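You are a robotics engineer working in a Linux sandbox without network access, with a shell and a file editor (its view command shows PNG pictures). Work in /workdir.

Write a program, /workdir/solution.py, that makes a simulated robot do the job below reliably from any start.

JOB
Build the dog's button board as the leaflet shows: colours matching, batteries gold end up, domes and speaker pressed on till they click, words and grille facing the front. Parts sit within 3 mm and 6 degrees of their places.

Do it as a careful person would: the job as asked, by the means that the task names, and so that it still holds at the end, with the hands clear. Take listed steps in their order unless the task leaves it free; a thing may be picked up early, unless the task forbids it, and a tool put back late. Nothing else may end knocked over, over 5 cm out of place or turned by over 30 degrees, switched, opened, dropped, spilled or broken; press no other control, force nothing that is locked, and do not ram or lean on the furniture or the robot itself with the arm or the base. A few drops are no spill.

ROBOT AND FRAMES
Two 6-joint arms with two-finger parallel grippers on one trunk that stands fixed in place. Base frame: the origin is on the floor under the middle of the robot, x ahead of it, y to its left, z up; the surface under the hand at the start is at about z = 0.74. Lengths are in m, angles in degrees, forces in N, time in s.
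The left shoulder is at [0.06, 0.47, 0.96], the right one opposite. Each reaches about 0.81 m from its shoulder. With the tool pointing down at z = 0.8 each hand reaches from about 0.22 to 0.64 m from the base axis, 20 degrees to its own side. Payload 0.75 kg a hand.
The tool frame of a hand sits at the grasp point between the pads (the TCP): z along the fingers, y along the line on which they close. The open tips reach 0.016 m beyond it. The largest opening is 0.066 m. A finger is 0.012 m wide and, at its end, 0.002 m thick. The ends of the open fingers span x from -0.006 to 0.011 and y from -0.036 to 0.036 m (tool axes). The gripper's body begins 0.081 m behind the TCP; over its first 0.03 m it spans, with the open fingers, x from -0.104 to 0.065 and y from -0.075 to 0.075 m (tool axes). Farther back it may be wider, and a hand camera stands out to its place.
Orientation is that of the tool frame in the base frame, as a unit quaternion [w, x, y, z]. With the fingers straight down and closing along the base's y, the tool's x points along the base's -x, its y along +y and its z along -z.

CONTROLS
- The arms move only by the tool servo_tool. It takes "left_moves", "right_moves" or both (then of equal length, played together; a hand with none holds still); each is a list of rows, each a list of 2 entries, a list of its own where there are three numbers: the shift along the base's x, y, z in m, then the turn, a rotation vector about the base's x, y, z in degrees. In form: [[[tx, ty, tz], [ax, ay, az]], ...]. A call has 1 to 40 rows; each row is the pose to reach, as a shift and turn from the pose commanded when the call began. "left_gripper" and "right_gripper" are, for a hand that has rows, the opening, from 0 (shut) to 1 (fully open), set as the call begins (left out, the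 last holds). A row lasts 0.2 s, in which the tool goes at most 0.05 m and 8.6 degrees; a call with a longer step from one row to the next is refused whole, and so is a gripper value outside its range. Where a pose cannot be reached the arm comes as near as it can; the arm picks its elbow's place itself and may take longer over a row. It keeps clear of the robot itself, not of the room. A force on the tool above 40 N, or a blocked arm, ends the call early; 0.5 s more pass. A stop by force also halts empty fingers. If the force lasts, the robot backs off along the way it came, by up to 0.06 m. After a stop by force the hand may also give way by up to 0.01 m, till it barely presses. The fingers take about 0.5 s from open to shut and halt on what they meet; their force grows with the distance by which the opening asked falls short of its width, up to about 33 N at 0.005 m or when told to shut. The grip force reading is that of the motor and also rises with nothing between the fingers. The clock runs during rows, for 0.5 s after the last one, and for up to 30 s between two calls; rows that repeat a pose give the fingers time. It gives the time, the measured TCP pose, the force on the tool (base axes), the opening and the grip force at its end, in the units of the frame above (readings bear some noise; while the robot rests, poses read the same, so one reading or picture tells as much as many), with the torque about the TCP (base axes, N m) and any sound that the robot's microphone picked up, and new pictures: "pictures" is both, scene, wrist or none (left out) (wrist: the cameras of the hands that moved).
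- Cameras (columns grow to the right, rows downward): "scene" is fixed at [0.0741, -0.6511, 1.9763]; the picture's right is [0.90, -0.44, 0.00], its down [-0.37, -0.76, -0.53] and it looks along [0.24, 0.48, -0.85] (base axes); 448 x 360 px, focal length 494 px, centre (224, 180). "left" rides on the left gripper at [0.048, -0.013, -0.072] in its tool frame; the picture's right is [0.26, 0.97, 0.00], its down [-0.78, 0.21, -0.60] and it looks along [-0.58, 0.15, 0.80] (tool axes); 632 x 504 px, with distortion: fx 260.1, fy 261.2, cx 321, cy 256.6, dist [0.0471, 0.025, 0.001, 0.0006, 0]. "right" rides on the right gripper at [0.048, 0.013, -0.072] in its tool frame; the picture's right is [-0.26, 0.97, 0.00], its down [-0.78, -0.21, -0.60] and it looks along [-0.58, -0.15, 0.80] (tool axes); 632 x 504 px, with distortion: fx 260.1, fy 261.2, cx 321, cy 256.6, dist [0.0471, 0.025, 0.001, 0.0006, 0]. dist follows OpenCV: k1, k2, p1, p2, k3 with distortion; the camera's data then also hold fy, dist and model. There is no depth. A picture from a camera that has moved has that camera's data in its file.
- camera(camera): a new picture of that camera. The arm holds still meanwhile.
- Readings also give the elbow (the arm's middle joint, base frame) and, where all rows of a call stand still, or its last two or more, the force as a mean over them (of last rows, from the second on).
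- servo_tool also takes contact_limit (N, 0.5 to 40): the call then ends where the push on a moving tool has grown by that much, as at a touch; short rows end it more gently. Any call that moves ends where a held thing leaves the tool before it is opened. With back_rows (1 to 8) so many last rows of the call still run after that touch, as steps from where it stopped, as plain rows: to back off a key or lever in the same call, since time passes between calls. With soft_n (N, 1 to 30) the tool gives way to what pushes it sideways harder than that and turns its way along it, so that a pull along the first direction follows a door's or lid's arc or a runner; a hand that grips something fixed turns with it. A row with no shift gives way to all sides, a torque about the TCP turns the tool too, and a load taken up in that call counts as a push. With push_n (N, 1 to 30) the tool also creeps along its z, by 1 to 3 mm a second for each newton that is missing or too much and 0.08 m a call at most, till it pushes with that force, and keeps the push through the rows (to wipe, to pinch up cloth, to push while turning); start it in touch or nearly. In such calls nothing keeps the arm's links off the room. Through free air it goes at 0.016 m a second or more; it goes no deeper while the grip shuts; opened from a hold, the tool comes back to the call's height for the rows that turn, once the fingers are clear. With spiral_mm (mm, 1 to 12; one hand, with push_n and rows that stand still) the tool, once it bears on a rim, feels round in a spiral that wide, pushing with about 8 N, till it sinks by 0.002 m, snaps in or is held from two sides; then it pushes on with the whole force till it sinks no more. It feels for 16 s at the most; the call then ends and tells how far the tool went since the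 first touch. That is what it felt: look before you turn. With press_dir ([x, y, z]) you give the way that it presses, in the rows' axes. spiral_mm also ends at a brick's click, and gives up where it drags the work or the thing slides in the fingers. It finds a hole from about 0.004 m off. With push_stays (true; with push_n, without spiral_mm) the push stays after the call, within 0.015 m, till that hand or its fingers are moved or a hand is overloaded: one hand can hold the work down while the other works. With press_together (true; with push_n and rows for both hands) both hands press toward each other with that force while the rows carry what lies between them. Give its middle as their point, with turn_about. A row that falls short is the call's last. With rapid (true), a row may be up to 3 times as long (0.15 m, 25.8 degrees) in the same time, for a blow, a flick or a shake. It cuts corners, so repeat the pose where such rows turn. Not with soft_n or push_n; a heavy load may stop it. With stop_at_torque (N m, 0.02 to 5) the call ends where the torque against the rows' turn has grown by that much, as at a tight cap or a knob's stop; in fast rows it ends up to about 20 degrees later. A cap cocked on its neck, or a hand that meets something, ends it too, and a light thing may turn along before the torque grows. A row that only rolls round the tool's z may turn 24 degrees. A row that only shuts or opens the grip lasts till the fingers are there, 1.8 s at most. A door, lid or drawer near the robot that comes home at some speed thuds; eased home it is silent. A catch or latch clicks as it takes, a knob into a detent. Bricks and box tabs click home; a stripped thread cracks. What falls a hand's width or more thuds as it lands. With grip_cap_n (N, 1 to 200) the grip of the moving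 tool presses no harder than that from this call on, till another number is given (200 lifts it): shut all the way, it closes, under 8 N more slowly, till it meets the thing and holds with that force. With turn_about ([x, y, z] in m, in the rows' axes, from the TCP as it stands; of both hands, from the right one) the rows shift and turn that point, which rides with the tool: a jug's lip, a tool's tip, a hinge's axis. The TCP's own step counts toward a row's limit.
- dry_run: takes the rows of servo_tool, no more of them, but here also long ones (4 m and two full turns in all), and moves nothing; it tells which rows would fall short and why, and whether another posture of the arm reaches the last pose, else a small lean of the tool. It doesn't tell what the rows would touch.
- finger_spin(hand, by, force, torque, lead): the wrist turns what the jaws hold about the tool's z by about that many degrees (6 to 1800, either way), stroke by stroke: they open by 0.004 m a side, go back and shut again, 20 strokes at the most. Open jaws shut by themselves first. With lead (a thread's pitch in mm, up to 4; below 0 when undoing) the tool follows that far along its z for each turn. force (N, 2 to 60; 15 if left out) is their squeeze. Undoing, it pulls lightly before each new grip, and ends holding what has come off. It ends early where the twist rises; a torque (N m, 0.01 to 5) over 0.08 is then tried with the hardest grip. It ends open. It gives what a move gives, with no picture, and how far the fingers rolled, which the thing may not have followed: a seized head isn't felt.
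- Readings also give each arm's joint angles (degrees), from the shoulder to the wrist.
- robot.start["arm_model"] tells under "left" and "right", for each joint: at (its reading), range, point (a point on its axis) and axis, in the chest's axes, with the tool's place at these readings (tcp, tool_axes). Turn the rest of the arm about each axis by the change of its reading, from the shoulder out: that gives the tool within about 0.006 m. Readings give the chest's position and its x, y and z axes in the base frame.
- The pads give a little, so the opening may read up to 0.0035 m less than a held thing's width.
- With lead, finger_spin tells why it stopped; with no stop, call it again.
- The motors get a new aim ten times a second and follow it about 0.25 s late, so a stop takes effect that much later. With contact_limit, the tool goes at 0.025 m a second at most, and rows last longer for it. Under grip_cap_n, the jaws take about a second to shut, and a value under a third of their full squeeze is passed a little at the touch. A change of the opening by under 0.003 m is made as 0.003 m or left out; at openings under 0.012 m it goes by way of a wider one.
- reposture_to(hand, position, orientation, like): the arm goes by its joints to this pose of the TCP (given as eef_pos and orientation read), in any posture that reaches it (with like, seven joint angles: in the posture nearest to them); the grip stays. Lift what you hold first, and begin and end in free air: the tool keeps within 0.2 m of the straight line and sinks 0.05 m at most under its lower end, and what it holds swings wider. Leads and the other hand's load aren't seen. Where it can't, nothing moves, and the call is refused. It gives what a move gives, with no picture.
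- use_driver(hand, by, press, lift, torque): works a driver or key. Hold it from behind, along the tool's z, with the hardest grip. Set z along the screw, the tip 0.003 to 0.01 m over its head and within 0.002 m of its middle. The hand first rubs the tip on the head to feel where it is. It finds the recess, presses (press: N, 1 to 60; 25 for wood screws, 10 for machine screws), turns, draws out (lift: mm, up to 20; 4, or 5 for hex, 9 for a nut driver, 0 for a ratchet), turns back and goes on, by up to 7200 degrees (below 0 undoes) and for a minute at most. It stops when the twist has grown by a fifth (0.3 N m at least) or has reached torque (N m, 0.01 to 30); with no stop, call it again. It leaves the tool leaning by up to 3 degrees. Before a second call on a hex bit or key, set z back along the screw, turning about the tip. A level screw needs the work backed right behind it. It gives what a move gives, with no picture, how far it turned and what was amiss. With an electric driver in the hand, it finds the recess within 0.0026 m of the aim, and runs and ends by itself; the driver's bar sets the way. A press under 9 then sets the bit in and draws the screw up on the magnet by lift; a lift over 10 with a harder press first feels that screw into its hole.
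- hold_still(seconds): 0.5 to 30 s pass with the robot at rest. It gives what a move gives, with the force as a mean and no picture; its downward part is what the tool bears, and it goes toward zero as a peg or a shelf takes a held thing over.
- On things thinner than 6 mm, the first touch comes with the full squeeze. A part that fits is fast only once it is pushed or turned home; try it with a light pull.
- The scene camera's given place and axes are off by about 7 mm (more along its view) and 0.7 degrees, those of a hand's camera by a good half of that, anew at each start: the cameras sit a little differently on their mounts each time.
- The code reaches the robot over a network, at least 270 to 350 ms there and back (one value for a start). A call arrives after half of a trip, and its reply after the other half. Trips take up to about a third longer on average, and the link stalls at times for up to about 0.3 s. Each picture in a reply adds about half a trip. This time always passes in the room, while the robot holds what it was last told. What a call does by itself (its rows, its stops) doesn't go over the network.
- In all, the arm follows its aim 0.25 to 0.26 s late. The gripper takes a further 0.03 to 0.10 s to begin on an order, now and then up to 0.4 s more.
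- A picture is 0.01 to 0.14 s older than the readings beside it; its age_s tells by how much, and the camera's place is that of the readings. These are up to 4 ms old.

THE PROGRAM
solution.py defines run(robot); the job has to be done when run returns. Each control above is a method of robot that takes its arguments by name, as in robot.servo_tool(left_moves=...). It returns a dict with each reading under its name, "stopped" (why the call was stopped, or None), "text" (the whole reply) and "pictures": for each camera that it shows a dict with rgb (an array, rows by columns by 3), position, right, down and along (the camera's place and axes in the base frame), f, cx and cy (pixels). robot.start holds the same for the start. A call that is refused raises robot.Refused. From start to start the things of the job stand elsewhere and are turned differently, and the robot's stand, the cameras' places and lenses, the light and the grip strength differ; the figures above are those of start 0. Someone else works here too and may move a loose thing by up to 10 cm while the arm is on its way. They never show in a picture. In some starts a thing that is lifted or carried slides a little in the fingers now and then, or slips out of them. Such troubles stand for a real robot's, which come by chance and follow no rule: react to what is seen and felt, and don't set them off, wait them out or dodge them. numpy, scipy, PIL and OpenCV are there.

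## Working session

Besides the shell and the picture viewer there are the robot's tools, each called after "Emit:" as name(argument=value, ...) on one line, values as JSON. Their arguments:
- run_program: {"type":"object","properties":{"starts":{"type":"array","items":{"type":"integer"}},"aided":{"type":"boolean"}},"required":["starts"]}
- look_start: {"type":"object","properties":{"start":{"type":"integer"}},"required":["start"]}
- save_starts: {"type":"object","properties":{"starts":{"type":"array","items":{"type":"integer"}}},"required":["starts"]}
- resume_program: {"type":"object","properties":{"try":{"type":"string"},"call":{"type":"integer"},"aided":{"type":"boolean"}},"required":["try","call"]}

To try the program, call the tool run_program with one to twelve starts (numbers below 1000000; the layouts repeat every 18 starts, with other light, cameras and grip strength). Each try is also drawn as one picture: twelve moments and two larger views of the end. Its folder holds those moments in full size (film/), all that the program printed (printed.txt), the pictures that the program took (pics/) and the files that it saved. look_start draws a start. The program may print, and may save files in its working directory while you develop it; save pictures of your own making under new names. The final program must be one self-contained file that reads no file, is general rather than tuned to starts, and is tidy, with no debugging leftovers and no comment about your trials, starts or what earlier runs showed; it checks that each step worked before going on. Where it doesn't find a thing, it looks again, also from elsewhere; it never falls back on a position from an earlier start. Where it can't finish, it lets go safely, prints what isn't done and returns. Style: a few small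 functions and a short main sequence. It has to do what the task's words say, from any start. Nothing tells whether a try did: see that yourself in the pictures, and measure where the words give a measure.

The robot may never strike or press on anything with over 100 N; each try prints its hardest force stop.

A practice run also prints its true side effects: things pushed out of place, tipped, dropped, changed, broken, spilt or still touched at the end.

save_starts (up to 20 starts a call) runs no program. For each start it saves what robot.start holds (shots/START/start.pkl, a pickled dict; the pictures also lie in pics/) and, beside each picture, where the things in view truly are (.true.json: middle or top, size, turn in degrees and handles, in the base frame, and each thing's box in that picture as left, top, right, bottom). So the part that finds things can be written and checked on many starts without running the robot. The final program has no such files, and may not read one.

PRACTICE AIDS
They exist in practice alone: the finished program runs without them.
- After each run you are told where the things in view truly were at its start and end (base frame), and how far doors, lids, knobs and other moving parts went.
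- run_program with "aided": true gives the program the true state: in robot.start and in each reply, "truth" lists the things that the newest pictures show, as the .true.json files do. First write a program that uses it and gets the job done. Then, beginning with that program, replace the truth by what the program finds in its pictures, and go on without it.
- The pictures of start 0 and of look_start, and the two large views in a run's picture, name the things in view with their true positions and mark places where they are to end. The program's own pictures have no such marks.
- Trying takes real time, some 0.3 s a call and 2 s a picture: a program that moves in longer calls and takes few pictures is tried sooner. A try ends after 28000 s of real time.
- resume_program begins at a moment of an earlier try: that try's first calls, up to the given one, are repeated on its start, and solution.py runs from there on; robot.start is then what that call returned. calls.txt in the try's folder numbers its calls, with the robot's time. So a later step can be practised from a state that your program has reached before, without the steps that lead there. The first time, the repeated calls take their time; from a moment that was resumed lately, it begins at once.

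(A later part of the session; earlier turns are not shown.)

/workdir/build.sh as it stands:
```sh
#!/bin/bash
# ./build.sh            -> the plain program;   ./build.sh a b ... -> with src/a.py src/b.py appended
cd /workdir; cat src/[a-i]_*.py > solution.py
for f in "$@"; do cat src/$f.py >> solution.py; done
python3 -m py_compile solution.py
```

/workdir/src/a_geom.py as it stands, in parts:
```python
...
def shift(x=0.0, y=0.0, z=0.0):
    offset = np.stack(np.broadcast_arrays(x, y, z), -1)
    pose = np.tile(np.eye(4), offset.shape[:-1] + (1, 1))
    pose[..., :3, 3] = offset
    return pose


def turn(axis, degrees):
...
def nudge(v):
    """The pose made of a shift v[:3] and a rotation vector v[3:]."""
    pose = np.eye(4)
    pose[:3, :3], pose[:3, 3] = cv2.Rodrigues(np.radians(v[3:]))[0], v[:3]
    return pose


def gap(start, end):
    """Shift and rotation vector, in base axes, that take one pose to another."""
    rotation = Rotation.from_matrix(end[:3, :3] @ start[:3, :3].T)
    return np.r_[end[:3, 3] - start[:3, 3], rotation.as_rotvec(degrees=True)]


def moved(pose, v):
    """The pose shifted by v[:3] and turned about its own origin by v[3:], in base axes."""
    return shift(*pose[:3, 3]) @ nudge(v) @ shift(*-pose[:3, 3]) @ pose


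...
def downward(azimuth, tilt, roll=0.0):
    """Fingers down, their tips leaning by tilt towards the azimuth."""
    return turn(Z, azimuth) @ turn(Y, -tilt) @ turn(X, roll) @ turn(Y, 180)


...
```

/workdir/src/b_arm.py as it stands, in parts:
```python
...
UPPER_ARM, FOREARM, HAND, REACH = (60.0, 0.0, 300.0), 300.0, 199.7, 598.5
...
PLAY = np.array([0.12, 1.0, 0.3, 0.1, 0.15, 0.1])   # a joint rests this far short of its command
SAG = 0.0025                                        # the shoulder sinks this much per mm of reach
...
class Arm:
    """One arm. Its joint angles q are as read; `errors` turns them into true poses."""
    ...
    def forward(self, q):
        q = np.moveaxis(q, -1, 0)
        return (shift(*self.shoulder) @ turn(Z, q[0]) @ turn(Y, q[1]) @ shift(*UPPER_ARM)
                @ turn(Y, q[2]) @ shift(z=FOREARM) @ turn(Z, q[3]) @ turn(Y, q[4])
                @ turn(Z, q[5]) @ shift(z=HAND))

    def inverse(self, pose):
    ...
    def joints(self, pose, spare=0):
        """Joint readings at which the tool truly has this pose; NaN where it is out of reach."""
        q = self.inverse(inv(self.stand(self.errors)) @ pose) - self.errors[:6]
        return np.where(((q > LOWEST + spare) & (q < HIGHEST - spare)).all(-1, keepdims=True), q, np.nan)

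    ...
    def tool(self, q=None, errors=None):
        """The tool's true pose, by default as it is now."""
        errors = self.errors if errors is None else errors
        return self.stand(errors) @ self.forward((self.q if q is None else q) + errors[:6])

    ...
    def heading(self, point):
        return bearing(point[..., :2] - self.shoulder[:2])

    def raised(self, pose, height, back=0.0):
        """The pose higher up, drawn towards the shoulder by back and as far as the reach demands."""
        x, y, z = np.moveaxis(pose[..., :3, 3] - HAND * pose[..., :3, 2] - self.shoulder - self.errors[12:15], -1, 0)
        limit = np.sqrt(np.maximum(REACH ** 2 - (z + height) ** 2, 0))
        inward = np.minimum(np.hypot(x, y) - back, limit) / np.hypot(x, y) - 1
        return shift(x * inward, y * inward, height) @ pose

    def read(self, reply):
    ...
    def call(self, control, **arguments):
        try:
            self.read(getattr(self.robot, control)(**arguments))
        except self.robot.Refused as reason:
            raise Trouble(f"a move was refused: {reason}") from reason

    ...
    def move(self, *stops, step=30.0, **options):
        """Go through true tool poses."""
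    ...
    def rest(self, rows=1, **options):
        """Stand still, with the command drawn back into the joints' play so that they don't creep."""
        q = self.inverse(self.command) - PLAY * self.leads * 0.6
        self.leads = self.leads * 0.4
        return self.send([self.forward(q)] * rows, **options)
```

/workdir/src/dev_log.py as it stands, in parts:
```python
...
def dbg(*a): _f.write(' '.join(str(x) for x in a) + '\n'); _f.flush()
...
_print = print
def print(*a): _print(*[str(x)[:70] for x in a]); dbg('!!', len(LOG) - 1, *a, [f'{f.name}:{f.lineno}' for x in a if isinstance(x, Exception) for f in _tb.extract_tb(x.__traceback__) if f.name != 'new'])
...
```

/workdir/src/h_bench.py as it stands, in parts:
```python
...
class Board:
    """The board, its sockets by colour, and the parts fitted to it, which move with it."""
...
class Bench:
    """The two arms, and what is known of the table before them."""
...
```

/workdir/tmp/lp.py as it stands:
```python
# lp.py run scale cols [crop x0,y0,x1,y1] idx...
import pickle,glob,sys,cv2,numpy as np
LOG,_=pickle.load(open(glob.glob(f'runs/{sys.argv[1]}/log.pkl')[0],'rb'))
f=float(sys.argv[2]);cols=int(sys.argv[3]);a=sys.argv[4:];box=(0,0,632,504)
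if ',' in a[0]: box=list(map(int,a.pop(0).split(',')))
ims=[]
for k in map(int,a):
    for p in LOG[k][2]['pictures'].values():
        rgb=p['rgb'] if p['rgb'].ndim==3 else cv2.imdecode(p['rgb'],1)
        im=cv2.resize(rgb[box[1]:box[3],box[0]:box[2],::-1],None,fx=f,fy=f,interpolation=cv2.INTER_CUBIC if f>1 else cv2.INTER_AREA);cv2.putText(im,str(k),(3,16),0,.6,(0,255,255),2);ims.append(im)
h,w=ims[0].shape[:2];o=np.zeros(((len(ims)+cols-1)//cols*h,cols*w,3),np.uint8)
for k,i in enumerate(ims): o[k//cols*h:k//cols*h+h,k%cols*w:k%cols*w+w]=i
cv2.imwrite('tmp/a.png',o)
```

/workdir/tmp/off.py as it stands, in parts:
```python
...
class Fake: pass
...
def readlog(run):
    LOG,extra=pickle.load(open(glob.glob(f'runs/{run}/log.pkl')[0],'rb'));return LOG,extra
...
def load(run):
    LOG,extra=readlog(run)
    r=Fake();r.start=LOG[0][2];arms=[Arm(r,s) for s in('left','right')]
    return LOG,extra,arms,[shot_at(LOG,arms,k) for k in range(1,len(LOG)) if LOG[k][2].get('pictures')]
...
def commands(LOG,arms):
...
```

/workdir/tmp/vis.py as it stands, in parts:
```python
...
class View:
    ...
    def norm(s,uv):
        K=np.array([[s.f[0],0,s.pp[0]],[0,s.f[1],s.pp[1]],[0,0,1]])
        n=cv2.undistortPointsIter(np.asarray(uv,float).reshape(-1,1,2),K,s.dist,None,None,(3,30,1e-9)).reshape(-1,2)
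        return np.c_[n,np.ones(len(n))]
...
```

```bash
cd /workdir && cat > tmp/cm.py <<'EOF'
exec(open('tmp/off.py').read())
np.set_printoptions(precision=2,suppress=True,linewidth=220)
LOG,extra=readlog(sys.argv[1]);r=Fake();r.start=LOG[0][2];arms=[Arm(r,s) for s in('left','right')]
a0,a1=int(sys.argv[2]),int(sys.argv[3])
for k,n,kw,o,a,cmd,q0 in commands(LOG,arms):
    if a0<=k<=a1 and cmd is not None:
        qc=a.inverse(cmd);sag=SAG*norm(a.forward(a.q)[:2,3]-a.shoulder[:2]);qc[1]+=sag
        print(k,n[:5],'q',a.q[[0,1,2,4]],'moved',(a.q-q0)[[0,1,2,4]],'cmd-q0',(qc-q0)[[0,1,2,4]],'cmd-q',(qc-a.q)[[0,1,2,4]],'z',a.forward(a.q)[2,3].round(1),'dt',round(o['clock']-LOG[k-1][2]['clock'],1))
EOF
python3 tmp/cm.py 020_start2 474 518
```

```text
474 servo q [-5.14 38.89 88.18 44.46] moved [-0.01 -0.   -0.07  0.07] cmd-q0 [ 0.03  0.82 -0.41 -0.11] cmd-q [ 0.04  0.82 -0.34 -0.18] z 777.5 dt 1.6
475 servo q [-5.11 36.08 88.1  48.15] moved [ 0.03 -2.81 -0.08  3.69] cmd-q0 [ 0.02 -4.35 -0.85  4.04] cmd-q [-0.01 -1.54 -0.77  0.35] z 800.7 dt 1.4
476 servo q [-5.1  36.01 88.05 48.27] moved [ 0.01 -0.07 -0.05  0.12] cmd-q0 [-0.03 -0.94 -0.59  0.26] cmd-q [-0.04 -0.87 -0.54  0.14] z 801.5 dt 1.7
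477 servo q [-41.33  55.54  42.37  73.82] moved [-36.23  19.53 -45.68  25.55] cmd-q0 [-36.22  21.24 -47.68  26.53] cmd-q [ 0.02  1.71 -2.    0.98] z 841.6 dt 3.5
478 servo q [-41.32  55.59  41.43  74.7 ] moved [ 0.01  0.06 -0.94  0.88] cmd-q0 [ 0.09  1.12 -1.82  0.89] cmd-q [ 0.08  1.06 -0.88  0.01] z 845.9 dt 1.7
479 repos q [-41.31  55.87  43.84  72.72] moved [ 0.01  0.28  2.41 -1.98] cmd-q0 [ 0.11 -0.27  2.59 -2.41] cmd-q [ 0.1  -0.54  0.18 -0.42] z 830.2 dt 1.3
480 repos q [-41.3   56.05  44.68  71.78] moved [ 0.01  0.18  0.84 -0.93] cmd-q0 [ 0.07 -1.34  0.9  -1.17] cmd-q [ 0.06 -1.52  0.06 -0.24] z 824.0 dt 1.1
481 repos q [-41.28  55.85  43.15  72.9 ] moved [ 0.02 -0.2  -1.53  1.11] cmd-q0 [ 0.1  -1.1  -1.61  0.72] cmd-q [ 0.08 -0.9  -0.08 -0.4 ] z 834.2 dt 1.1
482 servo q [-41.27  56.02  44.79  72.79] moved [ 0.01  0.16  1.64 -0.11] cmd-q0 [0.07 1.78 0.79 0.25] cmd-q [ 0.06  1.61 -0.85  0.36] z 823.3 dt 1.4
483 repos q [-41.28  56.1   45.13  72.99] moved [-0.    0.08  0.34  0.2 ] cmd-q0 [0.07 0.99 0.3  0.15] cmd-q [ 0.07  0.91 -0.04 -0.05] z 820.5 dt 1.1
484 servo q [-40.9   56.88  39.99  75.35] moved [ 0.37  0.78 -5.14  2.36] cmd-q0 [ 0.43  1.49 -5.38  2.18] cmd-q [ 0.06  0.71 -0.24 -0.18] z 840.0 dt 1.6
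485 servo q [-40.85  57.11  39.69  75.57] moved [ 0.05  0.23 -0.3   0.22] cmd-q0 [-0.01  0.11 -0.06 -0.27] cmd-q [-0.07 -0.12  0.24 -0.49] z 839.2 dt 1.7
486 repos q [-40.85  57.03  42.48  73.4 ] moved [-0.01 -0.08  2.79 -2.17] cmd-q0 [-0.03 -2.    3.17 -2.72] cmd-q [-0.02 -1.92  0.38 -0.55] z 825.3 dt 1.4
487 repos q [-40.87  56.59  44.02  72.  ] moved [-0.02 -0.44  1.54 -1.41] cmd-q0 [-0.22 -1.97  1.25 -1.37] cmd-q [-0.2  -1.53 -0.29  0.04] z 821.9 dt 1.1
488 repos q [-40.99  56.18  42.47  73.19] moved [-0.12 -0.41 -1.54  1.2 ] cmd-q0 [-0.37 -1.07 -2.35  1.34] cmd-q [-0.25 -0.65 -0.8   0.14] z 834.4 dt 1.1
489 servo q [-40.97  57.25  43.62  73.4 ] moved [0.02 1.07 1.15 0.21] cmd-q0 [-0.12  1.78  0.79  0.25] cmd-q [-0.14  0.71 -0.36  0.04] z 816.6 dt 1.5
490 repos q [-41.01  57.38  43.52  73.62] moved [-0.04  0.13 -0.1   0.22] cmd-q0 [-0.12  1.    0.3   0.15] cmd-q [-0.08  0.87  0.4  -0.07] z 815.7 dt 1.1
491 servo q [-41.04  56.84  40.22  75.33] moved [-0.03 -0.54 -3.3   1.71] cmd-q0 [ 0.07 -1.58 -4.15  1.73] cmd-q [ 0.09 -1.05 -0.85  0.02] z 839.1 dt 1.6
492 servo q [-41.03  56.95  39.88  75.47] moved [ 0.01  0.1  -0.35  0.14] cmd-q0 [ 0.11 -0.44 -0.67 -0.07] cmd-q [ 0.11 -0.55 -0.32 -0.21] z 839.9 dt 1.7
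493 repos q [-41.03  56.83  42.94  72.97] moved [ 0.   -0.12  3.06 -2.5 ] cmd-q0 [-0.02 -1.85  3.01 -2.59] cmd-q [-0.02 -1.73 -0.05 -0.1 ] z 825.0 dt 1.4
494 repos q [-41.03  56.53  44.12  71.99] moved [-0.   -0.3   1.18 -0.99] cmd-q0 [-0.12 -1.78  0.81 -0.91] cmd-q [-0.12 -1.48 -0.37  0.08] z 822.0 dt 1.1
495 repos q [-41.25  56.29  42.78  72.97] moved [-0.22 -0.24 -1.34  0.99] cmd-q0 [-0.25 -0.73 -2.49  1.39] cmd-q [-0.02 -0.49 -1.16  0.4 ] z 831.6 dt 1.1
497 repos q [-40.57  58.66  42.69  67.86] moved [-0.07 -0.07 -0.19  0.42] cmd-q0 [-0.12 -0.76 -0.3   0.15] cmd-q [-0.05 -0.69 -0.11 -0.27] z 809.7 dt 1.1
498 servo q [-40.73  56.68  41.26  74.64] moved [-0.16 -1.98 -1.43  6.78] cmd-q0 [-0.38 -2.84 -3.37  7.55] cmd-q [-0.22 -0.86 -1.94  0.77] z 835.2 dt 1.6
499 servo q [-40.76  56.57  40.57  75.13] moved [-0.03 -0.11 -0.69  0.49] cmd-q0 [-0.15 -0.26 -1.76  0.68] cmd-q [-0.12 -0.15 -1.07  0.2 ] z 840.1 dt 1.7
500 repos q [-41.15  53.65  49.1   67.45] moved [-0.39 -2.92  8.53 -7.67] cmd-q0 [-0.46 -4.8   9.08 -8.49] cmd-q [-0.07 -1.88  0.54 -0.82] z 826.6 dt 1.5
501 repos q [-41.16  53.44  50.27  66.2 ] moved [-0.01 -0.21  1.17 -1.25] cmd-q0 [-0.15 -1.82  1.2  -1.53] cmd-q [-0.14 -1.61  0.03 -0.28] z 822.9 dt 1.1
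502 repos q [-41.18  53.36  48.57  67.46] moved [-0.02 -0.08 -1.7   1.26] cmd-q0 [-0.24 -1.2  -1.78  0.83] cmd-q [-0.21 -1.12 -0.08 -0.43] z 832.7 dt 1.1
504 repos q [-40.42  55.5   49.61  60.74] moved [-0.04 -0.01 -0.09  0.  ] cmd-q0 [-0.12 -1.   -0.3   0.15] cmd-q [-0.08 -0.99 -0.21  0.15] z 808.8 dt 1.1
505 servo q [-41.09  53.61  47.81  68.52] moved [-0.67 -1.89 -1.79  7.78] cmd-q0 [-0.73 -3.07 -3.39  8.37] cmd-q [-0.07 -1.18 -1.6   0.58] z 833.8 dt 1.6
506 servo q [-41.07  53.59  47.74  68.57] moved [ 0.02 -0.01 -0.07  0.04] cmd-q0 [ 0.   -0.58 -1.42  0.49] cmd-q [-0.01 -0.57 -1.35  0.45] z 834.3 dt 1.7
507 repos q [-41.09  50.92  54.77  61.63] moved [-0.02 -2.67  7.03 -6.94] cmd-q0 [-0.13 -4.4   7.34 -7.4 ] cmd-q [-0.11 -1.73  0.31 -0.47] z 826.7 dt 1.5
508 repos q [-41.18  50.77  55.4   60.79] moved [-0.09 -0.15  0.63 -0.84] cmd-q0 [-0.23 -1.61  0.89 -1.16] cmd-q [-0.14 -1.46  0.26 -0.32] z 825.3 dt 1.0
509 repos q [-41.37  50.7   55.68  60.62] moved [-0.19 -0.07  0.28 -0.17] cmd-q0 [-0.25 -1.26 -0.74 -0.09] cmd-q [-0.06 -1.19 -1.03  0.08] z 824.5 dt 1.1
510 repos q [-41.37  50.76  55.32  60.37] moved [ 0.    0.05 -0.36 -0.25] cmd-q0 [-0.12 -0.27 -0.96 -0.29] cmd-q [-0.12 -0.33 -0.6  -0.05] z 826.2 dt 1.1
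511 repos q [-41.43  50.83  56.05  59.64] moved [-0.06  0.07  0.72 -0.73] cmd-q0 [-0.2   0.68  0.99 -1.12] cmd-q [-0.14  0.61  0.26 -0.39] z 821.8 dt 1.1
512 repos q [-41.58  50.96  57.04  58.5 ] moved [-0.15  0.13  1.   -1.14] cmd-q0 [-0.21  1.23  1.06 -1.37] cmd-q [-0.06  1.1   0.07 -0.23] z 815.6 dt 1.0
513 repos q [-41.69  51.02  57.76  57.59] moved [-0.11  0.06  0.72 -0.92] cmd-q0 [-0.15  1.3   0.61 -0.96] cmd-q [-0.04  1.24 -0.11 -0.05] z 811.6 dt 1.1
514 repos q [-41.69  51.23  58.15  56.98] moved [ 0.01  0.22  0.39 -0.6 ] cmd-q0 [-0.09  1.45  0.42 -0.78] cmd-q [-0.09  1.23  0.03 -0.17] z 807.6 dt 1.1
515 repos q [-41.75  51.96  58.1   56.71] moved [-0.06  0.73 -0.05 -0.27] cmd-q0 [-0.05  1.67 -0.31 -0.68] cmd-q [ 0.01  0.94 -0.26 -0.41] z 800.5 dt 1.0
516 repos q [-41.65  52.    58.12  56.1 ] moved [ 0.1   0.04  0.02 -0.61] cmd-q0 [ 0.1   1.32 -0.56 -0.67] cmd-q [-0.    1.28 -0.58 -0.06] z 800.4 dt 1.1
517 repos q [-41.61  52.61  58.19  55.56] moved [ 0.03  0.62  0.07 -0.55] cmd-q0 [ 0.07  1.6  -0.04 -0.76] cmd-q [ 0.04  0.99 -0.12 -0.21] z 794.0 dt 1.1
518 repos q [-41.56  52.8   58.32  55.29] moved [ 0.05  0.19  0.13 -0.26] cmd-q0 [-0.02  1.25  0.57 -0.73] cmd-q [-0.07  1.06  0.44 -0.46] z 791.5 dt 1.1
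```

```bash
cd /workdir && cat > src/x6.py <<'EOF'
def _rep(a,q):
    c=q+PLAY*a.leads;c[1]-=SAG*norm(a.forward(q)[:2,3]-a.shoulder[:2]);pose=a.forward(c)
    quaternion = np.roll(Rotation.from_matrix(pose[:3, :3]).as_quat(), 1)
    a.call("reposture_to", hand=a.side, position=list(pose[:3, 3] / 1000),orientation=list(quaternion), like=list(a.reply[a.side + "_joint angles"]));a.command=pose
def _run(robot):
    b=Bench(robot);b.board=Board(np.eye(4),{});rng=np.random.default_rng(0);b.things=[];a=b.arms[0]
    r=b.arms[1];r.move(shift(330,-470,1030)@downward(0,0),step=40)
    cases=[(440,210,-33,0),(445,55,-47,0),(520,210,-30,0),(520,60,-40,15),(510,90,-40,5),(440,130,0,30),(470,150,-30,-10),(460,100,-60,25),(450,0,-50,10),(520,-5,-45,25),(530,80,-100,40),(580,165,-90,20),(450,-80,-50,30),(380,250,-30,10)]
    V={'A':(.4,6,0,4),'B':(.4,6,1,4),'C':(.4,1e9,1,4),'D':(None,1e9,1,4),'E':(.65,1e9,1,4),'F':(None,1e9,0,4)}
    for name,(share,st,wrist,step) in V.items():
        M=[]
        for x,y,az,tilt in cases:
            P=shift(x+rng.normal()*2,y+rng.normal()*2,800)@downward(az,tilt);q=a.joints(P)
            if not q[2]>35: continue
            Rz=turn(Z,a.heading(P[:3,3]))[:3,:3]
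            J=np.array([(lambda T:T[:3,3]-HAND*T[:3,2])(a.forward(q+e)) for e in np.vstack([np.zeros(6),np.eye(6)[1:3]/100])]);J=J[1:]-J[0];J/=J[:,2:]
            slope=np.array([0,0,1.]) if share is None else (1-share)*J[0]+share*J[1]
            side=rng.choice([1,1,-1]);slope=slope+Rz[:,1]*side/st
            line=lambda h:shift(*slope*h)@P
            H=a.raised(shift(*slope[:2]*34)@P,34);S=shift(380+rng.normal()*30,y+side*80+60,840)@downward(-30,0)
            if np.isnan(a.joints(S)).any(): S=shift(360,150,840)@downward(-30,0)
            a.move(S,a.raised(H,rng.choice([0.01,15,30])),H,step=40);a.rest(4)
            P=moved(P,rng.normal(size=6)*[.8,.8,.5,.5,.5,.3])
            a.leads=np.clip((a.joints(line(0))-a.joints(line(4)))/0.06,-1,1)
            trim=np.zeros(3);m=[];h=min(30,(a.tool()-P)[2,3]-2)
            for i in range(14):
                h-=step;G=line(h);w=G[:3,3]-HAND*G[:3,2]
                C=shift(*w)@nudge(np.r_[0,0,0,np.degrees(np.cross([0,0,1],trim)/(G[2,3]-w[2]))])@shift(*-w)@G if wrist else shift(*trim)@G
                q=a.joints(C)
                if np.isnan(q).any(): break
                _rep(a,q);ha=(a.tool()-P)[2,3];e=(line(ha)-a.tool())[:3,3];m.append(np.r_[(-Rz.T@e)[:2],ha,ha-h])
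                trim+=([0.5,0.7]+[0.5]*20)[i]*e
                if ha<-2: break
            m=np.array(m);dbg(name,a.q[2].round(),np.round(100*Rz.T@slope)[:2],*m[:,:3],'lag',m[-1,3].round(1),'rot',gap(P,a.tool())[3:]);M+=list(m[-3:])
        M=np.array(M);_print(name,len(M),'rms',np.sqrt((M[:,:2]**2).mean(0)).round(2).tolist(),'max',abs(M[:,:2]).max(0).round(1).tolist(),'lag',M[:,3].mean().round(1),M[:,3].std().round(1))
EOF
./build.sh dev_log x6
```

```text
(no output)
```

Emit:
run_program(starts=[0,2], aided=true)

```text
start 0: the program ran to its end; ended at 1097 s after 827 calls; force stops 0; side effects: wj post3 tipped; wj post4 tipped; wj blue tube tipped; wj post3 was pushed out of place; wj blue tube was pushed out of place; wj post4 was pushed out of place; picture: runs/021_start0/film.png
truly, at the start (base frame, m): button board middle [0.52, -0.01, 0.749], turned -90.0 degrees; red button base middle [0.528, 0.161, 0.75], turned -83.0 degrees; short battery middle [0.423, 0.262, 0.753], turned 5.0 degrees; yellow button base middle [0.413, 0.175, 0.75], turned -7.0 degrees; short battery middle [0.322, 0.044, 0.753], turned -102.0 degrees; blue button base middle [0.66, 0.317, 0.75], turned -119.0 degrees; short battery middle [0.464, 0.242, 0.753], turned -163.0 degrees; green button base middle [0.536, 0.253, 0.75], turned -150.0 degrees; short battery middle [0.342, 0.262, 0.753], turned -103.0 degrees; orange button base middle [0.384, 0.379, 0.75], turned 113.0 degrees; short battery middle [0.47, 0.168, 0.753], turned -21.0 degrees; purple button base middle [0.561, 0.341, 0.75], turned -2.0 degrees; short battery middle [0.365, -0.192, 0.753], turned 132.0 degrees; red dome middle [0.428, -0.309, 0.751], turned -78.0 degrees;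 yellow dome middle [0.632, -0.312, 0.751], turned -115.0 degrees; blue dome middle [0.428, -0.189, 0.751], turned -79.0 degrees
truly, at the end (base frame, m): button board middle [0.52, -0.009, 0.749], turned -90.0 degrees; red button base middle [0.526, 0.161, 0.75], turned -81.0 degrees; short battery middle [0.423, 0.262, 0.753], turned 5.0 degrees; yellow button base middle [0.413, 0.175, 0.75], turned -7.0 degrees; short battery middle [0.322, 0.044, 0.753], turned -102.0 degrees; blue button base middle [0.66, 0.317, 0.75], turned -119.0 degrees; short battery middle [0.464, 0.242, 0.753], turned -163.0 degrees; green button base middle [0.536, 0.253, 0.75], turned -150.0 degrees; short battery middle [0.342, 0.262, 0.753], turned -103.0 degrees; orange button base middle [0.384, 0.379, 0.75], turned 113.0 degrees; short battery middle [0.47, 0.168, 0.753], turned -21.0 degrees; purple button base middle [0.561, 0.341, 0.75], turned -2.0 degrees; short battery middle [0.365, -0.192, 0.753], turned 132.0 degrees; red dome middle [0.428, -0.309, 0.751], turned -78.0 degrees; yellow dome middle [0.632, -0.312, 0.751], turned -115.0 degrees; blue dome middle [0.428, -0.189, 0.751], turned -79.0 degrees
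A 42 rms [0.53, 0.45] max [2.3, 1.6] lag -1.4 1.0
B 42 rms [0.53, 0.35] max [2.2, 0.8] lag -1.3 1.1
C 42 rms [0.41, 0.37] max [1.1, 1.1] lag -1.1 1.3
D 42 rms [0.83, 0.41] max [2.1, 1.0] lag -1.3 1.4
E 42 rms [0.43, 0.49] max [1.0, 1.2] lag -2.0 2.2
F 42 rms [1.22, 0.34] max [3.0, 1.0] lag -4.2 1.4
fitted [0, 0, 0, 0] calls 828

start 2: the program ran to its end; ended at 1158 s after 850 calls; force stops 0; side effects: none; picture: runs/021_start2/film.png
truly, at the start (base frame, m): button board middle [0.501, 0.083, 0.749], turned -91.0 degrees; red button base middle [0.591, 0.268, 0.75], turned -88.0 degrees; short battery middle [0.317, 0.314, 0.753], turned 93.0 degrees; yellow button base middle [0.407, 0.283, 0.75], turned 134.0 degrees; short battery middle [0.559, 0.428, 0.753], turned 106.0 degrees; blue button base middle [0.768, 0.365, 0.75], turned 60.0 degrees; short battery middle [0.313, 0.145, 0.753], turned 177.0 degrees; green button base middle [0.493, 0.263, 0.75], turned -83.0 degrees; short battery middle [0.303, 0.078, 0.753], turned -134.0 degrees; orange button base middle [0.595, 0.355, 0.75], turned 132.0 degrees; short battery middle [0.377, -0.199, 0.753], turned 3.0 degrees; purple button base middle [0.398, 0.402, 0.75], turned -166.0 degrees; short battery middle [0.319, -0.239, 0.753], turned -137.0 degrees; red dome middle [0.436, -0.183, 0.751], turned -70.0 degrees; yellow dome middle [0.621, -0.2, 0.751], turned -104.0 degrees; blue dome middle [0.428, -0.097, 0.751], turned -80.0 degrees
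truly, at the end (base frame, m): button board middle [0.5, 0.086, 0.749], turned -92.0 degrees; red button base middle [0.521, 0.326, 0.75], turned -90.0 degrees; short battery middle [0.317, 0.314, 0.753], turned 93.0 degrees; yellow button base middle [0.407, 0.283, 0.75], turned 134.0 degrees; short battery middle [0.559, 0.428, 0.753], turned 106.0 degrees; blue button base middle [0.768, 0.365, 0.75], turned 60.0 degrees; short battery middle [0.313, 0.145, 0.753], turned 177.0 degrees; green button base middle [0.493, 0.263, 0.75], turned -83.0 degrees; short battery middle [0.303, 0.078, 0.753], turned -134.0 degrees; orange button base middle [0.595, 0.355, 0.75], turned 132.0 degrees; short battery middle [0.377, -0.199, 0.753], turned 3.0 degrees; purple button base middle [0.398, 0.402, 0.75], turned -166.0 degrees; short battery middle [0.319, -0.239, 0.753], turned -137.0 degrees; red dome middle [0.436, -0.183, 0.751], turned -70.0 degrees; blue dome middle [0.418, -0.063, 0.751], turned -81.0 degrees; green dome middle [0.534, -0.195, 0.751], turned -78.0 degrees
A 42 rms [0.67, 0.5] max [2.2, 1.4] lag -1.1 1.3
B 42 rms [0.51, 0.5] max [2.6, 1.8] lag -1.4 5.0
C 42 rms [0.39, 0.44] max [1.1, 1.1] lag 0.1 1.2
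D 42 rms [0.82, 0.51] max [2.4, 1.4] lag -0.8 1.7
E 42 rms [0.45, 0.54] max [1.2, 1.0] lag -1.4 2.9
F 42 rms [1.44, 0.41] max [2.9, 0.9] lag -2.6 1.7
fitted [0, 0, 0, 0] calls 851
```

```bash
cd /workdir; grep -h "^C" runs/021_start0/dbg.txt runs/021_start2/dbg.txt | python3 -c "
import sys,re
for l in sys.stdin:
    v=[list(map(float,x.split())) for x in re.findall(r'\[([^\]]*)\]',l)]
    print(l.split()[1],v[0][0],'R',' '.join('%4.1f'%x[0] for x in v[1:-1]),'| S',' '.join('%4.1f'%x[1] for x in v[1:-1]),'| z',' '.join('%.0f'%x[2] for x in v[1:-1]),v[-1])
"
```

```text
93.0 24.0 R -1.3 -0.7 -0.8  0.0 -0.2 -0.1  0.3  0.1 | S  0.6  0.6 -0.5 -0.8 -0.7 -0.7  0.6  0.5 | z 23 19 16 12 8 3 -1 -4 [0.3, 0.0, 0.0]
54.0 8.0 R -2.0 -1.1 -0.6  0.6  1.1 -0.1 -0.0 | S  0.6  0.5  0.6  0.4  0.2 -0.1 -0.4 | z 16 15 10 8 4 0 -4 [-0.3, 0.1, 0.1]
69.0 14.0 R -1.8 -0.4 -0.4  0.0 -0.2 -1.1  0.6  0.4 | S -0.9 -1.0 -0.3  1.2  1.2 -0.2 -0.2 -0.2 | z 24 20 16 12 9 2 -0 -4 [0.0, -0.3, -0.1]
54.0 9.0 R -1.4 -1.4  0.1  0.6 -0.3  0.0  0.1  0.1 -0.6 | S  0.4  0.3 -0.2 -0.3 -0.3 -0.2 -0.1 -0.4 -0.1 | z 26 20 17 14 10 6 2 -2 -7 [0.1, 0.2, -0.1]
49.0 7.0 R -1.7 -1.2 -1.1 -0.5  0.5 -0.0  0.3  0.5 | S -0.3 -0.1 -0.3  0.1  0.1 -0.2  0.1 -0.1 | z 22 20 16 10 6 1 -0 -3 [-0.2, -0.4, 0.1]
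98.0 34.0 R -0.8 -0.5 -0.6  0.1 -0.5  0.3  0.0 -0.5 | S -1.1  0.1  0.0  0.1  0.0 -0.3 -0.2 -0.2 | z 24 20 16 12 8 4 0 -4 [-0.3, -0.1, 0.1]
58.0 11.0 R -5.0 -2.1  1.5  1.8  1.4 -0.1  0.4  0.5 | S -0.8 -0.4  0.2  0.3  0.3  0.3  0.1  0.3 | z 20 15 14 10 6 2 -1 -5 [0.1, -0.2, 0.0]
92.0 29.0 R -1.1 -1.3 -0.0  0.2 -0.5 -0.3  0.2 -0.0 | S -0.8 -0.6 -0.2  0.2  0.0  0.3  0.1  0.3 | z 25 21 17 14 9 5 2 -2 [0.3, -0.0, -0.2]
51.0 7.0 R -1.2 -1.1 -1.1 -1.2  0.5 -0.1  0.2  1.1 | S  0.8  0.5 -0.4 -0.8 -0.5  0.5  0.4  0.2 | z 25 21 13 11 9 4 0 -3 [-0.2, -0.4, -0.3]
46.0 9.0 R -2.0 -0.6 -0.2  0.2  0.2  0.2 -0.5 -0.3 | S  0.2  1.0  0.6  0.2  0.1 -0.5 -0.4 -0.3 | z 19 18 16 13 9 5 0 -4 [-0.1, 0.2, 0.1]
59.0 18.0 R -1.5 -0.9 -0.6  0.1 -0.1  0.0 -0.1  0.2 | S  2.2 -0.6  0.6  0.4  0.6 -0.2 -0.7 -0.5 | z 21 20 15 12 9 6 1 -3 [-0.1, -0.1, 0.1]
49.0 9.0 R -1.5 -1.8  0.2  0.1 -0.1  0.4  0.5  0.0 | S -0.9 -0.2 -0.2  0.3  0.6  0.6  1.1 -0.0 | z 24 18 15 9 6 4 0 -3 [0.1, -0.2, 0.3]
50.0 11.0 R -1.1 -1.6 -0.2 -0.0  0.3  0.2  0.3 -0.1 -0.1 | S  0.8  0.6  0.3  0.1  0.2  0.0 -0.1 -0.1 -0.4 | z 26 19 15 13 10 7 3 -1 -6 [-0.3, 0.0, -0.1]
120.0 40.0 R -1.3 -0.9 -0.3 -0.2  0.1  0.3  0.3 -0.6 | S -0.5 -0.8  0.8  0.7  0.1  0.1 -0.2 -0.2 | z 24 20 16 12 8 4 -0 -4 [-0.1, 0.2, 0.0]
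93.0 24.0 R -1.3 -0.8 -0.7  0.2  0.5 -0.1  0.1 -0.0 | S  0.7  0.5 -0.7 -0.7  0.7  0.7  0.1  0.1 | z 25 21 16 13 8 5 1 -3 [-0.1, -0.1, 0.3]
54.0 8.0 R -1.1 -0.9 -0.6  0.1 -0.3  0.3  0.4  0.0 | S  1.4  0.5 -0.2 -0.2 -0.1 -0.0 -0.2 -0.1 | z 26 22 16 14 10 6 2 -3 [-0.4, -0.0, -0.2]
69.0 14.0 R -1.3 -0.9 -0.1 -0.1  0.3 -0.6 -1.1 | S  1.2  0.5  0.2 -1.0 -1.1 -0.6  0.6 | z 24 19 16 11 8 3 -2 [0.2, 0.1, -0.0]
54.0 9.0 R -1.5 -0.3 -0.3 -0.4 -0.3  0.2 -0.2 -0.0  0.1 | S  1.7  0.3  0.3  0.4  0.1  0.4  0.1 -0.0 -0.1 | z 27 22 19 15 10 7 3 -1 -5 [-0.3, 0.1, 0.0]
49.0 7.0 R -1.9 -0.6  0.2  0.4 -0.5 -0.1  0.7  0.2 | S -1.1 -0.6 -0.6 -0.4  0.0  0.6  0.8  0.5 | z 25 19 17 14 8 5 2 -2 [0.1, -0.3, 0.0]
98.0 34.0 R -1.1 -1.0 -0.4  0.2  0.2 -0.4 -0.1  0.7 -0.1 | S -0.8 -1.0  0.4  0.2  0.3  0.4  0.4  0.4  0.6 | z 26 22 18 14 10 6 2 -2 -6 [0.1, -0.5, 0.4]
58.0 11.0 R -1.8 -1.0 -0.1  1.1  0.0 -0.1  0.3 -0.3 | S -0.4 -0.5 -0.5 -0.3 -0.2 -0.2 -0.1  0.3 | z 24 18 16 13 9 4 1 -3 [0.0, -0.2, 0.0]
93.0 29.0 R -3.3 -2.0  0.2  1.2  0.9  0.2  0.2 -0.1 -0.2 | S  1.4  0.2  0.4  0.1 -0.2 -0.4 -0.5 -0.3 -0.8 | z 23 19 18 15 11 7 2 -1 -6 [-0.5, -0.1, -0.2]
51.0 7.0 R -1.1 -0.5 -0.5  0.1 -0.6 -0.8  0.4  0.8 -0.4 | S -0.1 -0.3  0.9  0.4  0.3  0.3  0.3  0.1  0.1 | z 25 22 16 14 9 4 3 -1 -6 [0.1, -0.1, -0.1]
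46.0 9.0 R -1.6 -1.6  0.5  0.4  0.1  0.3  0.1  0.3  0.1 | S  1.5  1.2  0.3 -0.1 -0.1 -0.4 -0.5 -0.7 -0.6 | z 25 20 19 16 12 7 4 -1 -4 [-0.3, 0.0, 0.2]
59.0 18.0 R -1.5 -1.3 -0.4  0.5 -0.4  0.5  0.1 -0.4 -0.1 | S  2.0  0.9 -0.1 -0.5 -1.3 -0.2  0.2  0.2 -0.1 | z 27 22 20 16 10 7 3 -1 -4 [-0.2, -0.4, 0.0]
49.0 9.0 R -1.3 -1.5 -0.2 -0.1  0.5  1.0 -0.7 -0.4 | S -0.0 -0.3  0.3  0.2  0.3  0.5  0.0  0.2 | z 26 22 16 13 11 6 0 -2 [0.1, -0.1, -0.1]
50.0 11.0 R -1.3 -0.6 -0.5 -0.1 -0.5  0.5  0.0 -0.2 -0.4 | S  1.8  0.9 -0.8 -1.1  0.3  0.2 -0.2 -0.1 -0.1 | z 27 23 19 17 10 8 3 -0 -4 [-0.3, 0.0, 0.1]
120.0 40.0 R -0.9 -0.9 -0.7 -0.1 -0.1  0.1 -0.2 | S -0.1 -0.1 -0.2 -0.2  0.8  0.7  0.1 | z 21 17 13 9 6 1 -2 [0.1, -0.4, 0.3]
```

```bash
cd /workdir && sed -n '/^## 826/,/review 929/p' runs/020_start2/dbg.txt | cut -c1-250; echo;  sed -n '/^## 842/,/review 935/p' runs/020_start0/dbg.txt | cut -c1-250; python3 - <<'EOF'
import pickle
LOG,_=pickle.load(open('/workdir/runs/020_start2/log.pkl','rb'))
for k,(n,kw,o) in enumerate(LOG):
    if o.get('stopped') and 'sank' not in o['stopped']: print(k,n,o['stopped'][:150],o['left_force'],o['right_force'])
EOF
```

```text
## 826 white speaker out right (340,-115) az119 t40 J3 103 -> (369,-146) az-160 t-50 J3 127 stage 11.5 lean 90.0 cpu 86
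    fit 828 white speaker [61.] [ 1.2 -1.6  0.  -0.  -0.   0.7]
    creep 834 True [-2.9 -0.  -2.7] [-2.9 -0.1 -2.2] [-1.   0.3 -0.6] [-0.8  0.7 -0. ] [-0.6  0.6 -0.5] rot [-0.5  0.5  0.1] Fz 4.0 open 59.5
    fit 837 white speaker [71.] [-0.6  0.2  0.2 -0.2 -0.4 -0. ]
    fit 839 white speaker [0.] [0. 0. 0. 0. 0. 0.]
    fit 839 white speaker [43.] [-1.2  1.1  0.6  1.8 -1.1  0.3]
    fit 839 white speaker [32.] [ 1.  -0.9 -1.2 -2.   0.7  1.5]
    fit 839 white speaker [0.] [0. 0. 0. 0. 0. 0.]
    fit 839 white speaker [0.] [0. 0. 0. 0. 0. 0.]
    fit 839 white speaker [0.] [0. 0. 0. 0. 0. 0.]
    creep 847 True [-1.3  1.  -2. ] [-1.3  0.3 -2.3] [-1.4 -0.4 -0.2] [-1.1 -0.1 -1.3] [-0.5  0.3 -0.4] [1.2 0.2 1.2] [2.  0.3 1.4] [2.7 1.5 4.7] rot [ 0.4 -0.2  0.3] Fz 7.2 open 45.1
    PUT 847 white speaker {'grope': False} [2.3 1.  2.7] [ 0.4 -0.2  0.3]
    fit 852 white speaker [59.] [-0.5  1.   0.  -0.  -0.  -0.5]
   => fitted False out
    fit 854 white speaker [67.] [-1.2 -0.6  0.   0.  -0.   1.1]
    grille 854 True [-0.9 -0.4  0. ] [ 0.4 -0.9 -0. ]
## 854 white speaker out right (383,-155) az-69 t-40 J3 104 -> (439,-108) az130 t50 J3 65 stage 10.2 lean 0.0 cpu 88
    fit 856 white speaker [77.] [ 1.7  1.1  0.  -0.   0.  -0.2]
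    creep 862 True [-2.1  0.5 -1.3] [-1.3  0.2 -1. ] [-2.2  0.3 -1.8] [-2.   0.3 -1. ] [-0.6 -0.2 -0. ] rot [-0.6  0.3  0.2] Fz 2.4 open 42.0
    fit 865 white speaker [39.] [ 0.4 -0.3 -0.2  0.1  0.3 -0.5]
    fit 865 white speaker [39.] [-0.4  0.1  0.1  0.7  1.4 -0.5]
    fit 865 white speaker [0.] [-0.4  0.9  0.1 -0.6 -0.5  1.4]
    fit 865 white speaker [0.] [ 0.1 -0.8  0.7  0.5  0.6  0.5]
    fit 865 white speaker [45.] [-1.2  2.4 -0.1  0.4  0.3  1.2]
    fit 865 white speaker [0.] [ 2.6  0.6  0.1  1.2 -1.3 -1.8]
    fit 867 white speaker [55.] [-0.7 -0.5 -0.2  0.5 -0.1 -0.2]
    fit 867 white speaker [55.] [-0.8 -0.5 -0.2  0.5 -0.1 -0.1]
    fit 867 white speaker [0.] [-1.3  0.3 -0.7  0.3  0.5 -0.4]
    fit 867 white speaker [0.] [0. 0. 0. 0. 0. 0.]
    fit 867 white speaker [0.] [-1.7  0.5 -0.6 -0.4  0.6 -0.7]
    fit 867 white speaker [32.] [ 0.7 -0.  -0.8 -1.6 -1.  -1.8]
    creep 875 True [-1.2 -0.7 -1.9] [-1.6 -0.  -3.1] [-1.3  0.1 -1.9] [-0.8  0.2 -1. ] [-1.2  0.6  0.1] [-0.2  0.3 -0.1] [-0.1 -0.5  0.7] [ 1.8 -0.7  2.6] rot [-0.4 -0.   0.2] Fz 2.6 open 27.1
    PUT 875 white speaker {'grope': False} [ 1.5 -1.   0.6] [-0.4 -0.   0.2]
    fit 880 white speaker [0.] [ 0.3  0.1  0.   0.   0.  -0.2]
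!! 880 the white speaker is not where it was put ['fit_all:1480', 'advance:1421', 'transfer:1370', 'verify:1337']
  update 891 4 [6, 6, 6, 1] [] cpu 90
    grille 893 False [-0.8 -0.7  0. ] [0. 0. 1.]
    grille 895 True [0.8 0.7 0. ] [0. 0. 1.]
## 895 white speaker out left (418,-83) az-49 t30 J3 56 -> (565,88) az-91 t30 J3 45 FINAL 3.5 lean 0.0 cpu 90
    fit 898 white speaker [89.] [1.4 0.3 0.  0.  0.  0. ]
    creep 904 True [-0.9 -0.1  1.9] [ 0.2 -0.3  3.7] [ 0.6 -0.1  1.3] [-0.8  0.3 -1.8] [-1.2  0.3 -1.3] rot [0.2 0.1 0.1] Fz 3.1 open 41.7
    fit 907 white speaker [56.] [ 1.5 -1.8 -0.5 -0.4 -0.4 -0.2]
    fit 907 white speaker [54.] [ 1.7 -1.9 -0.7 -0.6 -0.6 -0.1]
    fit 907 white speaker [35.] [ 1.1 -0.3 -0.   1.4 -0.7 -0.5]
    fit 907 white speaker [0.] [-0.2  0.  -0.9  0.9 -0.9 -0.8]
    fit 907 white speaker [50.] [ 0.3  1.3  1.5  1.9 -1.5 -1.4]
    fit 907 white speaker [0.] [-1.   0.4 -0.3  2.6  0.2 -1.4]
    fit 909 white speaker [68.] [-0.6 -0.5  0.4 -0.6  0.3 -0.2]
    fit 909 white speaker [68.] [-0.6 -0.5  0.4 -0.6  0.3 -0.2]
    fit 909 white speaker [53.] [-0.3 -3.3 -0.  -7.5 -0.1 -0.1]
    fit 909 white speaker [0.] [-0.7 -0.9 -0.7  3.8  0.3  0.7]
    fit 909 white speaker [44.] [ 1.3  1.1  1.2  0.2 -2.7 -0.2]
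    fit 909 white speaker [0.] [0. 0. 0. 0. 0. 0.]
    fit 909 board [] [0. 0. 0. 0. 0. 0.]
    creep 918 True [-2.2 -1.1 -5.3] [-1.3 -0.  -2.3] [-1.9  0.1 -2.4] [-0.9 -0.2  2.2] [2.4 0.6 3.1] [-1.3 -0.3 -4.6] [-0.8  0.4 -1.1] [2.  0.5 3.3] [ 0.7 -0.8  2.7] rot [-0.   0.  -0.1] Fz 1.6 open 27.1
      heard 921 snap
    push 921 [9, 14, 19, 23, 27] went [-1.4  0.3 -4.4] [ 0.8 -0.4  0.1] Fz [8.9, 15.2, 14.8, 5.8] F [ 2.3 -3.3 14.8] 
    PUT 922 white speaker {'grope': False} [-0.7 -0.4 -0.7] [ 0.7 -0.3 -0. ]
    fit 929 board [80. 69.] [-0.4  0.   0.4  0.   0.  -0.3]
    fit 929 white speaker [89. 70.] [ 0.3 -0.2 -0.8  0.4 -0.5  0.8]
    measure 929 white speaker [ 0.3 -0.2 -0.8  0.4 -0.5  0.8] None 
   => fitted True None
  review 929 speaker

## 842 white speaker out right (343,-265) az101 t-40 J3 103 -> (496,-271) az-60 t50 J3 83 stage 15.5 lean 90.0 cpu 109
    fit 844 white speaker [80.] [-0.2  0.2  0.   0.  -0.   0. ]
    creep 850 True [-3.2 -0.5 -2. ] [-2.8 -0.6 -2.6] [-0.7  0.3  0.1] [-1.   0.1 -0.2] [-0.3 -0.1 -0. ] rot [-0.6  0.5 -0. ] Fz 3.1 open 60.1
    fit 853 white speaker [86.] [ 0.6 -0.1 -2.1  0.   0.4 -0.2]
    fit 855 white speaker [85.] [0.1 1.2 0.5 0.5 0.7 0.2]
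    creep 863 True [-1.8 -0.  -2. ] [-1.9  0.6 -2.4] [-1.5  0.5 -1.2] [-0.1 -0.3 -0.5] [0.7 0.2 0.8] [0.8 0.  0.6] [0.1 0.4 0. ] [0.6 0.4 2.5] rot [0.1 0.1 0. ] Fz 5.5 open 45.4
    PUT 863 white speaker {'grope': False} [ 0.3 -0.2  0.5] [0.1 0.1 0. ]
    fit 868 white speaker [90.] [ 0.3  1.   0.  -0.   0.   1.5]
   => fitted False out
    fit 870 white speaker [77.] [ 0.2 -1.   0.  -0.  -0.  -1.9]
    grille 870 True [-0.5  0.9  0. ] [-0.9 -0.5  0. ]
## 870 white speaker out right (487,-286) az-150 t-50 J3 129 -> (581,-41) az89 t40 J3 47 FINAL 8.2 lean 10.0 cpu 112
    fit 872 white speaker [91.] [-1.   0.4  0.   0.  -0.   0.6]
    creep 878 True [-1.   0.   0.7] [-1.2 -0.2 -1. ] [-1.2  0.6 -0.1] [-1.   0.2 -0.1] [-1.3 -0.  -1.3] rot [-0.   0.7 -0. ] Fz 3.9 open 42.1
    fit 881 white speaker [98.] [ 0.9 -0.2 -0.9  0.   0.4 -0.4]
    fit 884 white speaker [93.] [ 0.5 -1.  -0.5  0.5  0.5 -0. ]
    fit 884 board [88.] [-0.9  0.2  0.1  0.   0.  -0.4]
    creep 888 False [ -3.8  -0.3 -12.4] [ -3.6  -0.3 -11.6] [-1.3 -0.4 -1.1] [ 2.6 -1.   5.7] rot [-0.3  0.2  0.1] Fz -3.1 open 27.0
    push 889 [6] went [ -9.1  -0.6 -19.6] [-1.9  1.1  0.5] Fz [1.4, 6.8] F [-1.6  0.1  1.4] 
    RIM 890 white speaker {'grope': False} [-3.1 -5.7  7.1] [-2.2  1.4  0.5]
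    fit 892 white speaker [96.] [ 0.2 -0.1 -0.1 -0.1 -0.6 -0.3]
    fit 892 board [] [0. 0. 0. 0. 0. 0.]
    creep 901 True [-3.2  0.8 -7. ] [-2.  -0.2 -2.6] [ 0.7 -1.1  2. ] [-0.2 -0.   0.2] [-0.2 -0.1  0.3] [ 0.1 -0.2  0.5] [ 0.4 -0.   0.2] [ 0.8 -1.1  1.3] [ 1.1 -0.4  4.8] rot [ 0.5  0.1 -0.1] Fz 12.1 open 27.4
    push 902 [6] went [-0.3  0.4  0.5] [-0.1 -0.4  0. ] Fz [10.0, 7.7] F [17.7 -2.3 10. ] 
    RIM 903 white speaker {'grope': False} [0.8 0.  6.2] [ 0.4 -0.3 -0.1]
    fit 905 white speaker [89.] [ 0.4 -0.4  0.4 -0.8 -0.2 -0.3]
    fit 905 board [96.] [ 0.1 -0.1  0.3  0.   0.  -0. ]
    creep 909 False [-3.   0.5 -9.4] [-2.4  0.8 -7.5] [-1.3 -0.1  0.1] [ 2.3 -0.4  6.1] rot [-0.1 -0.1  0.1] Fz 0.6 open 27.0
    FEEL 910 {'spiral_mm': 5} went [ -1.2  -1.1 -24.4] [ 1.5 -1.6 -0.5] Fz [13.2, 0.9] F [ 4.3 -2.9 13.2] 
    creep 913 True [ 0.7 -1.9  0.6] [ 0.6 -2.2  1.2] rot [ 0.   0.3 -0.3] Fz -2.2 open 27.0
    PUT 913 white speaker {'grope': True} [0.9 1.4 2.9] [ 1.4 -1.4 -0.7]
    fit 920 board [ 60. 100.] [ 0.7 -0.2  0.2  0.   0.   0.5]
    fit 920 white speaker [78. 60.] [-0.3  0.4  0.6  0.6 -0.4 -0.7]
    measure 920 white speaker [-0.3  0.4  0.6  0.6 -0.4 -0.7] high 
   => fitted False high
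## 920 white speaker high left (584,-37) az88 t-179 J3 nan -> (585,-38) az89 t-180 J3 nan FINAL inf lean 0.0 cpu 114
    creep 926 False [-2.8 -1.2 -0.6] [-1.8 -0.3  0.4] [-0.8  0.2 -0.6] [0.1 0.3 2. ] [2.5 0.5 7.7] rot [ 0.3 -0.3 -0. ] Fz 6.8 open 0.0
      heard 929 snap
    push 929 [8, 14, 20, 25, 30, 34] went [-2.9  0.4 -1.1] [-0.1  0.3 -0.1] Fz [12.0, 14.2, 21.8, 3.3] F [20.8 -0.3 21.8] 
    fit 935 board [99.] [ 0.2  0.3  0.3  0.   0.  -0. ]
    fit 935 white speaker [84. 89.] [ 1.5 -0.3 -1.1  0.9 -1.1  0.9]
    measure 935 white speaker [ 1.5 -0.3 -1.1  0.9 -1.1  0.9] None 
   => fitted True None
  review 935 speaker
584 servo_tool stopped in row 3 (right hand): the force on the tool passed its limit at 40 N (the readings are from after the stop); the commanded pose is now the me [0.6, -1.1, 0.0] [-1.1, -0.6, 1.4]
```

```bash
cd /workdir && python3 tmp/lp.py 020_start2 0.66 3 837 839 865 867 880 909; sed -n '/^## 558/,/^## 592/p' runs/020_start2/dbg.txt | grep "push\|heard\|PUT\|measure" | cut -c1-200; grep -h "push" runs/020_start*/dbg.txt | grep "9, 14" | cut -c1-150
```

```text
      heard 584 snap
    push 584 [9, 14, 19, 23, 27] went [-2.5 -0.1 -1.7] [0.  0.3 0. ] Fz [8.1, 13.3, 16.7, 1.4, 4.5] F [-1.1  0.6  1.4] stopped in row 3 (right hand): the force on the tool passed its limit at 40 N (t
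    PUT 585 green dome {'grope': False} [-2.9  0.2 -0.8] [-0.   0.1  0.1]
    measure 592 green dome [ 0.4 -0.2 -0.6  0.4 -0.2 -0. ] None 
    push 636 [9, 14, 19, 23, 27] went [-1.   0.4 -1.2] [ 0.9 -0.8 -0.4] Fz [14.7, 16.5, 20.1, 5.3] F [19.  -0.2 20.1] 
    push 670 [9, 14, 19, 23, 27] went [-1.8 -0.6 -3. ] [-0.5  0.3 -0.3] Fz [11.6, 14.6, 20.5, 4.0] F [14.6 -0.4 20.5] 
    push 703 [9, 14, 19, 23, 27] went [-2.4 -0.4 -1.2] [-0.   0.4 -0.2] Fz [13.0, 14.9, 22.1, 7.2] F [15.9 -0.5 22.1] 
    push 736 [9, 14, 19, 23, 27] went [-1.5 -0.3 -1.6] [0.1 0.2 0. ] Fz [15.1, 14.7, 22.5, 6.1] F [17.6 -0.7 22.5] 
    push 778 [9, 14, 19, 23, 27] went [-1.8 -0.6 -2.3] [-0.  -0.   0.2] Fz [13.9, 18.1, 19.6, 21.5, 8.1] F [19.8  0.2 21.5] 
    push 820 [9, 14, 19, 23, 27] went [-0.6  0.  -2.2] [-0.  -0.3  0.3] Fz [14.3, 17.0, 19.2, 18.2, 6.9] F [11.9  1.1 18.2] 
    push 584 [9, 14, 19, 23, 27] went [-2.5 -0.1 -1.7] [0.  0.3 0. ] Fz [8.1, 13.3, 16.7, 1.4, 4.5] F [-1.1  0.6  1.4] stopped in row 3 (right hand): 
    push 643 [9, 14, 19, 23, 27] went [-1.2 -0.2 -1.6] [-0.2  0.4 -0.1] Fz [12.0, 17.6, 19.4, 6.6] F [19.7 -0.3 19.4] 
    push 676 [9, 14, 19, 23, 27] went [-1.  -0.2 -1.3] [0.1 0.  0.3] Fz [11.1, 14.0, 18.2, 5.9] F [15.6 -0.8 18.2] 
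    push 709 [9, 14, 19, 23, 27] went [-1.8 -0.2 -1.6] [ 0.   0.3 -0.1] Fz [11.2, 13.8, 15.5, 6.6] F [ 4.7 -0.2 15.5] 
    push 770 [9, 14, 19, 23, 27] went [-1.  -0.2 -1.2] [-0.2  0.1  0.3] Fz [13.9, 16.2, 17.4, 19.7, 6.4] F [18.8 -1.1 19.7] 
    push 804 [9, 14, 19, 23, 27] went [-1.1 -0.5 -1.8] [-0.2 -0.1  0.1] Fz [11.8, 17.3, 18.8, 8.0] F [14.9 -1.5 18.8] 
    push 921 [9, 14, 19, 23, 27] went [-1.4  0.3 -4.4] [ 0.8 -0.4  0.1] Fz [8.9, 15.2, 14.8, 5.8] F [ 2.3 -3.3 14.8] 
```

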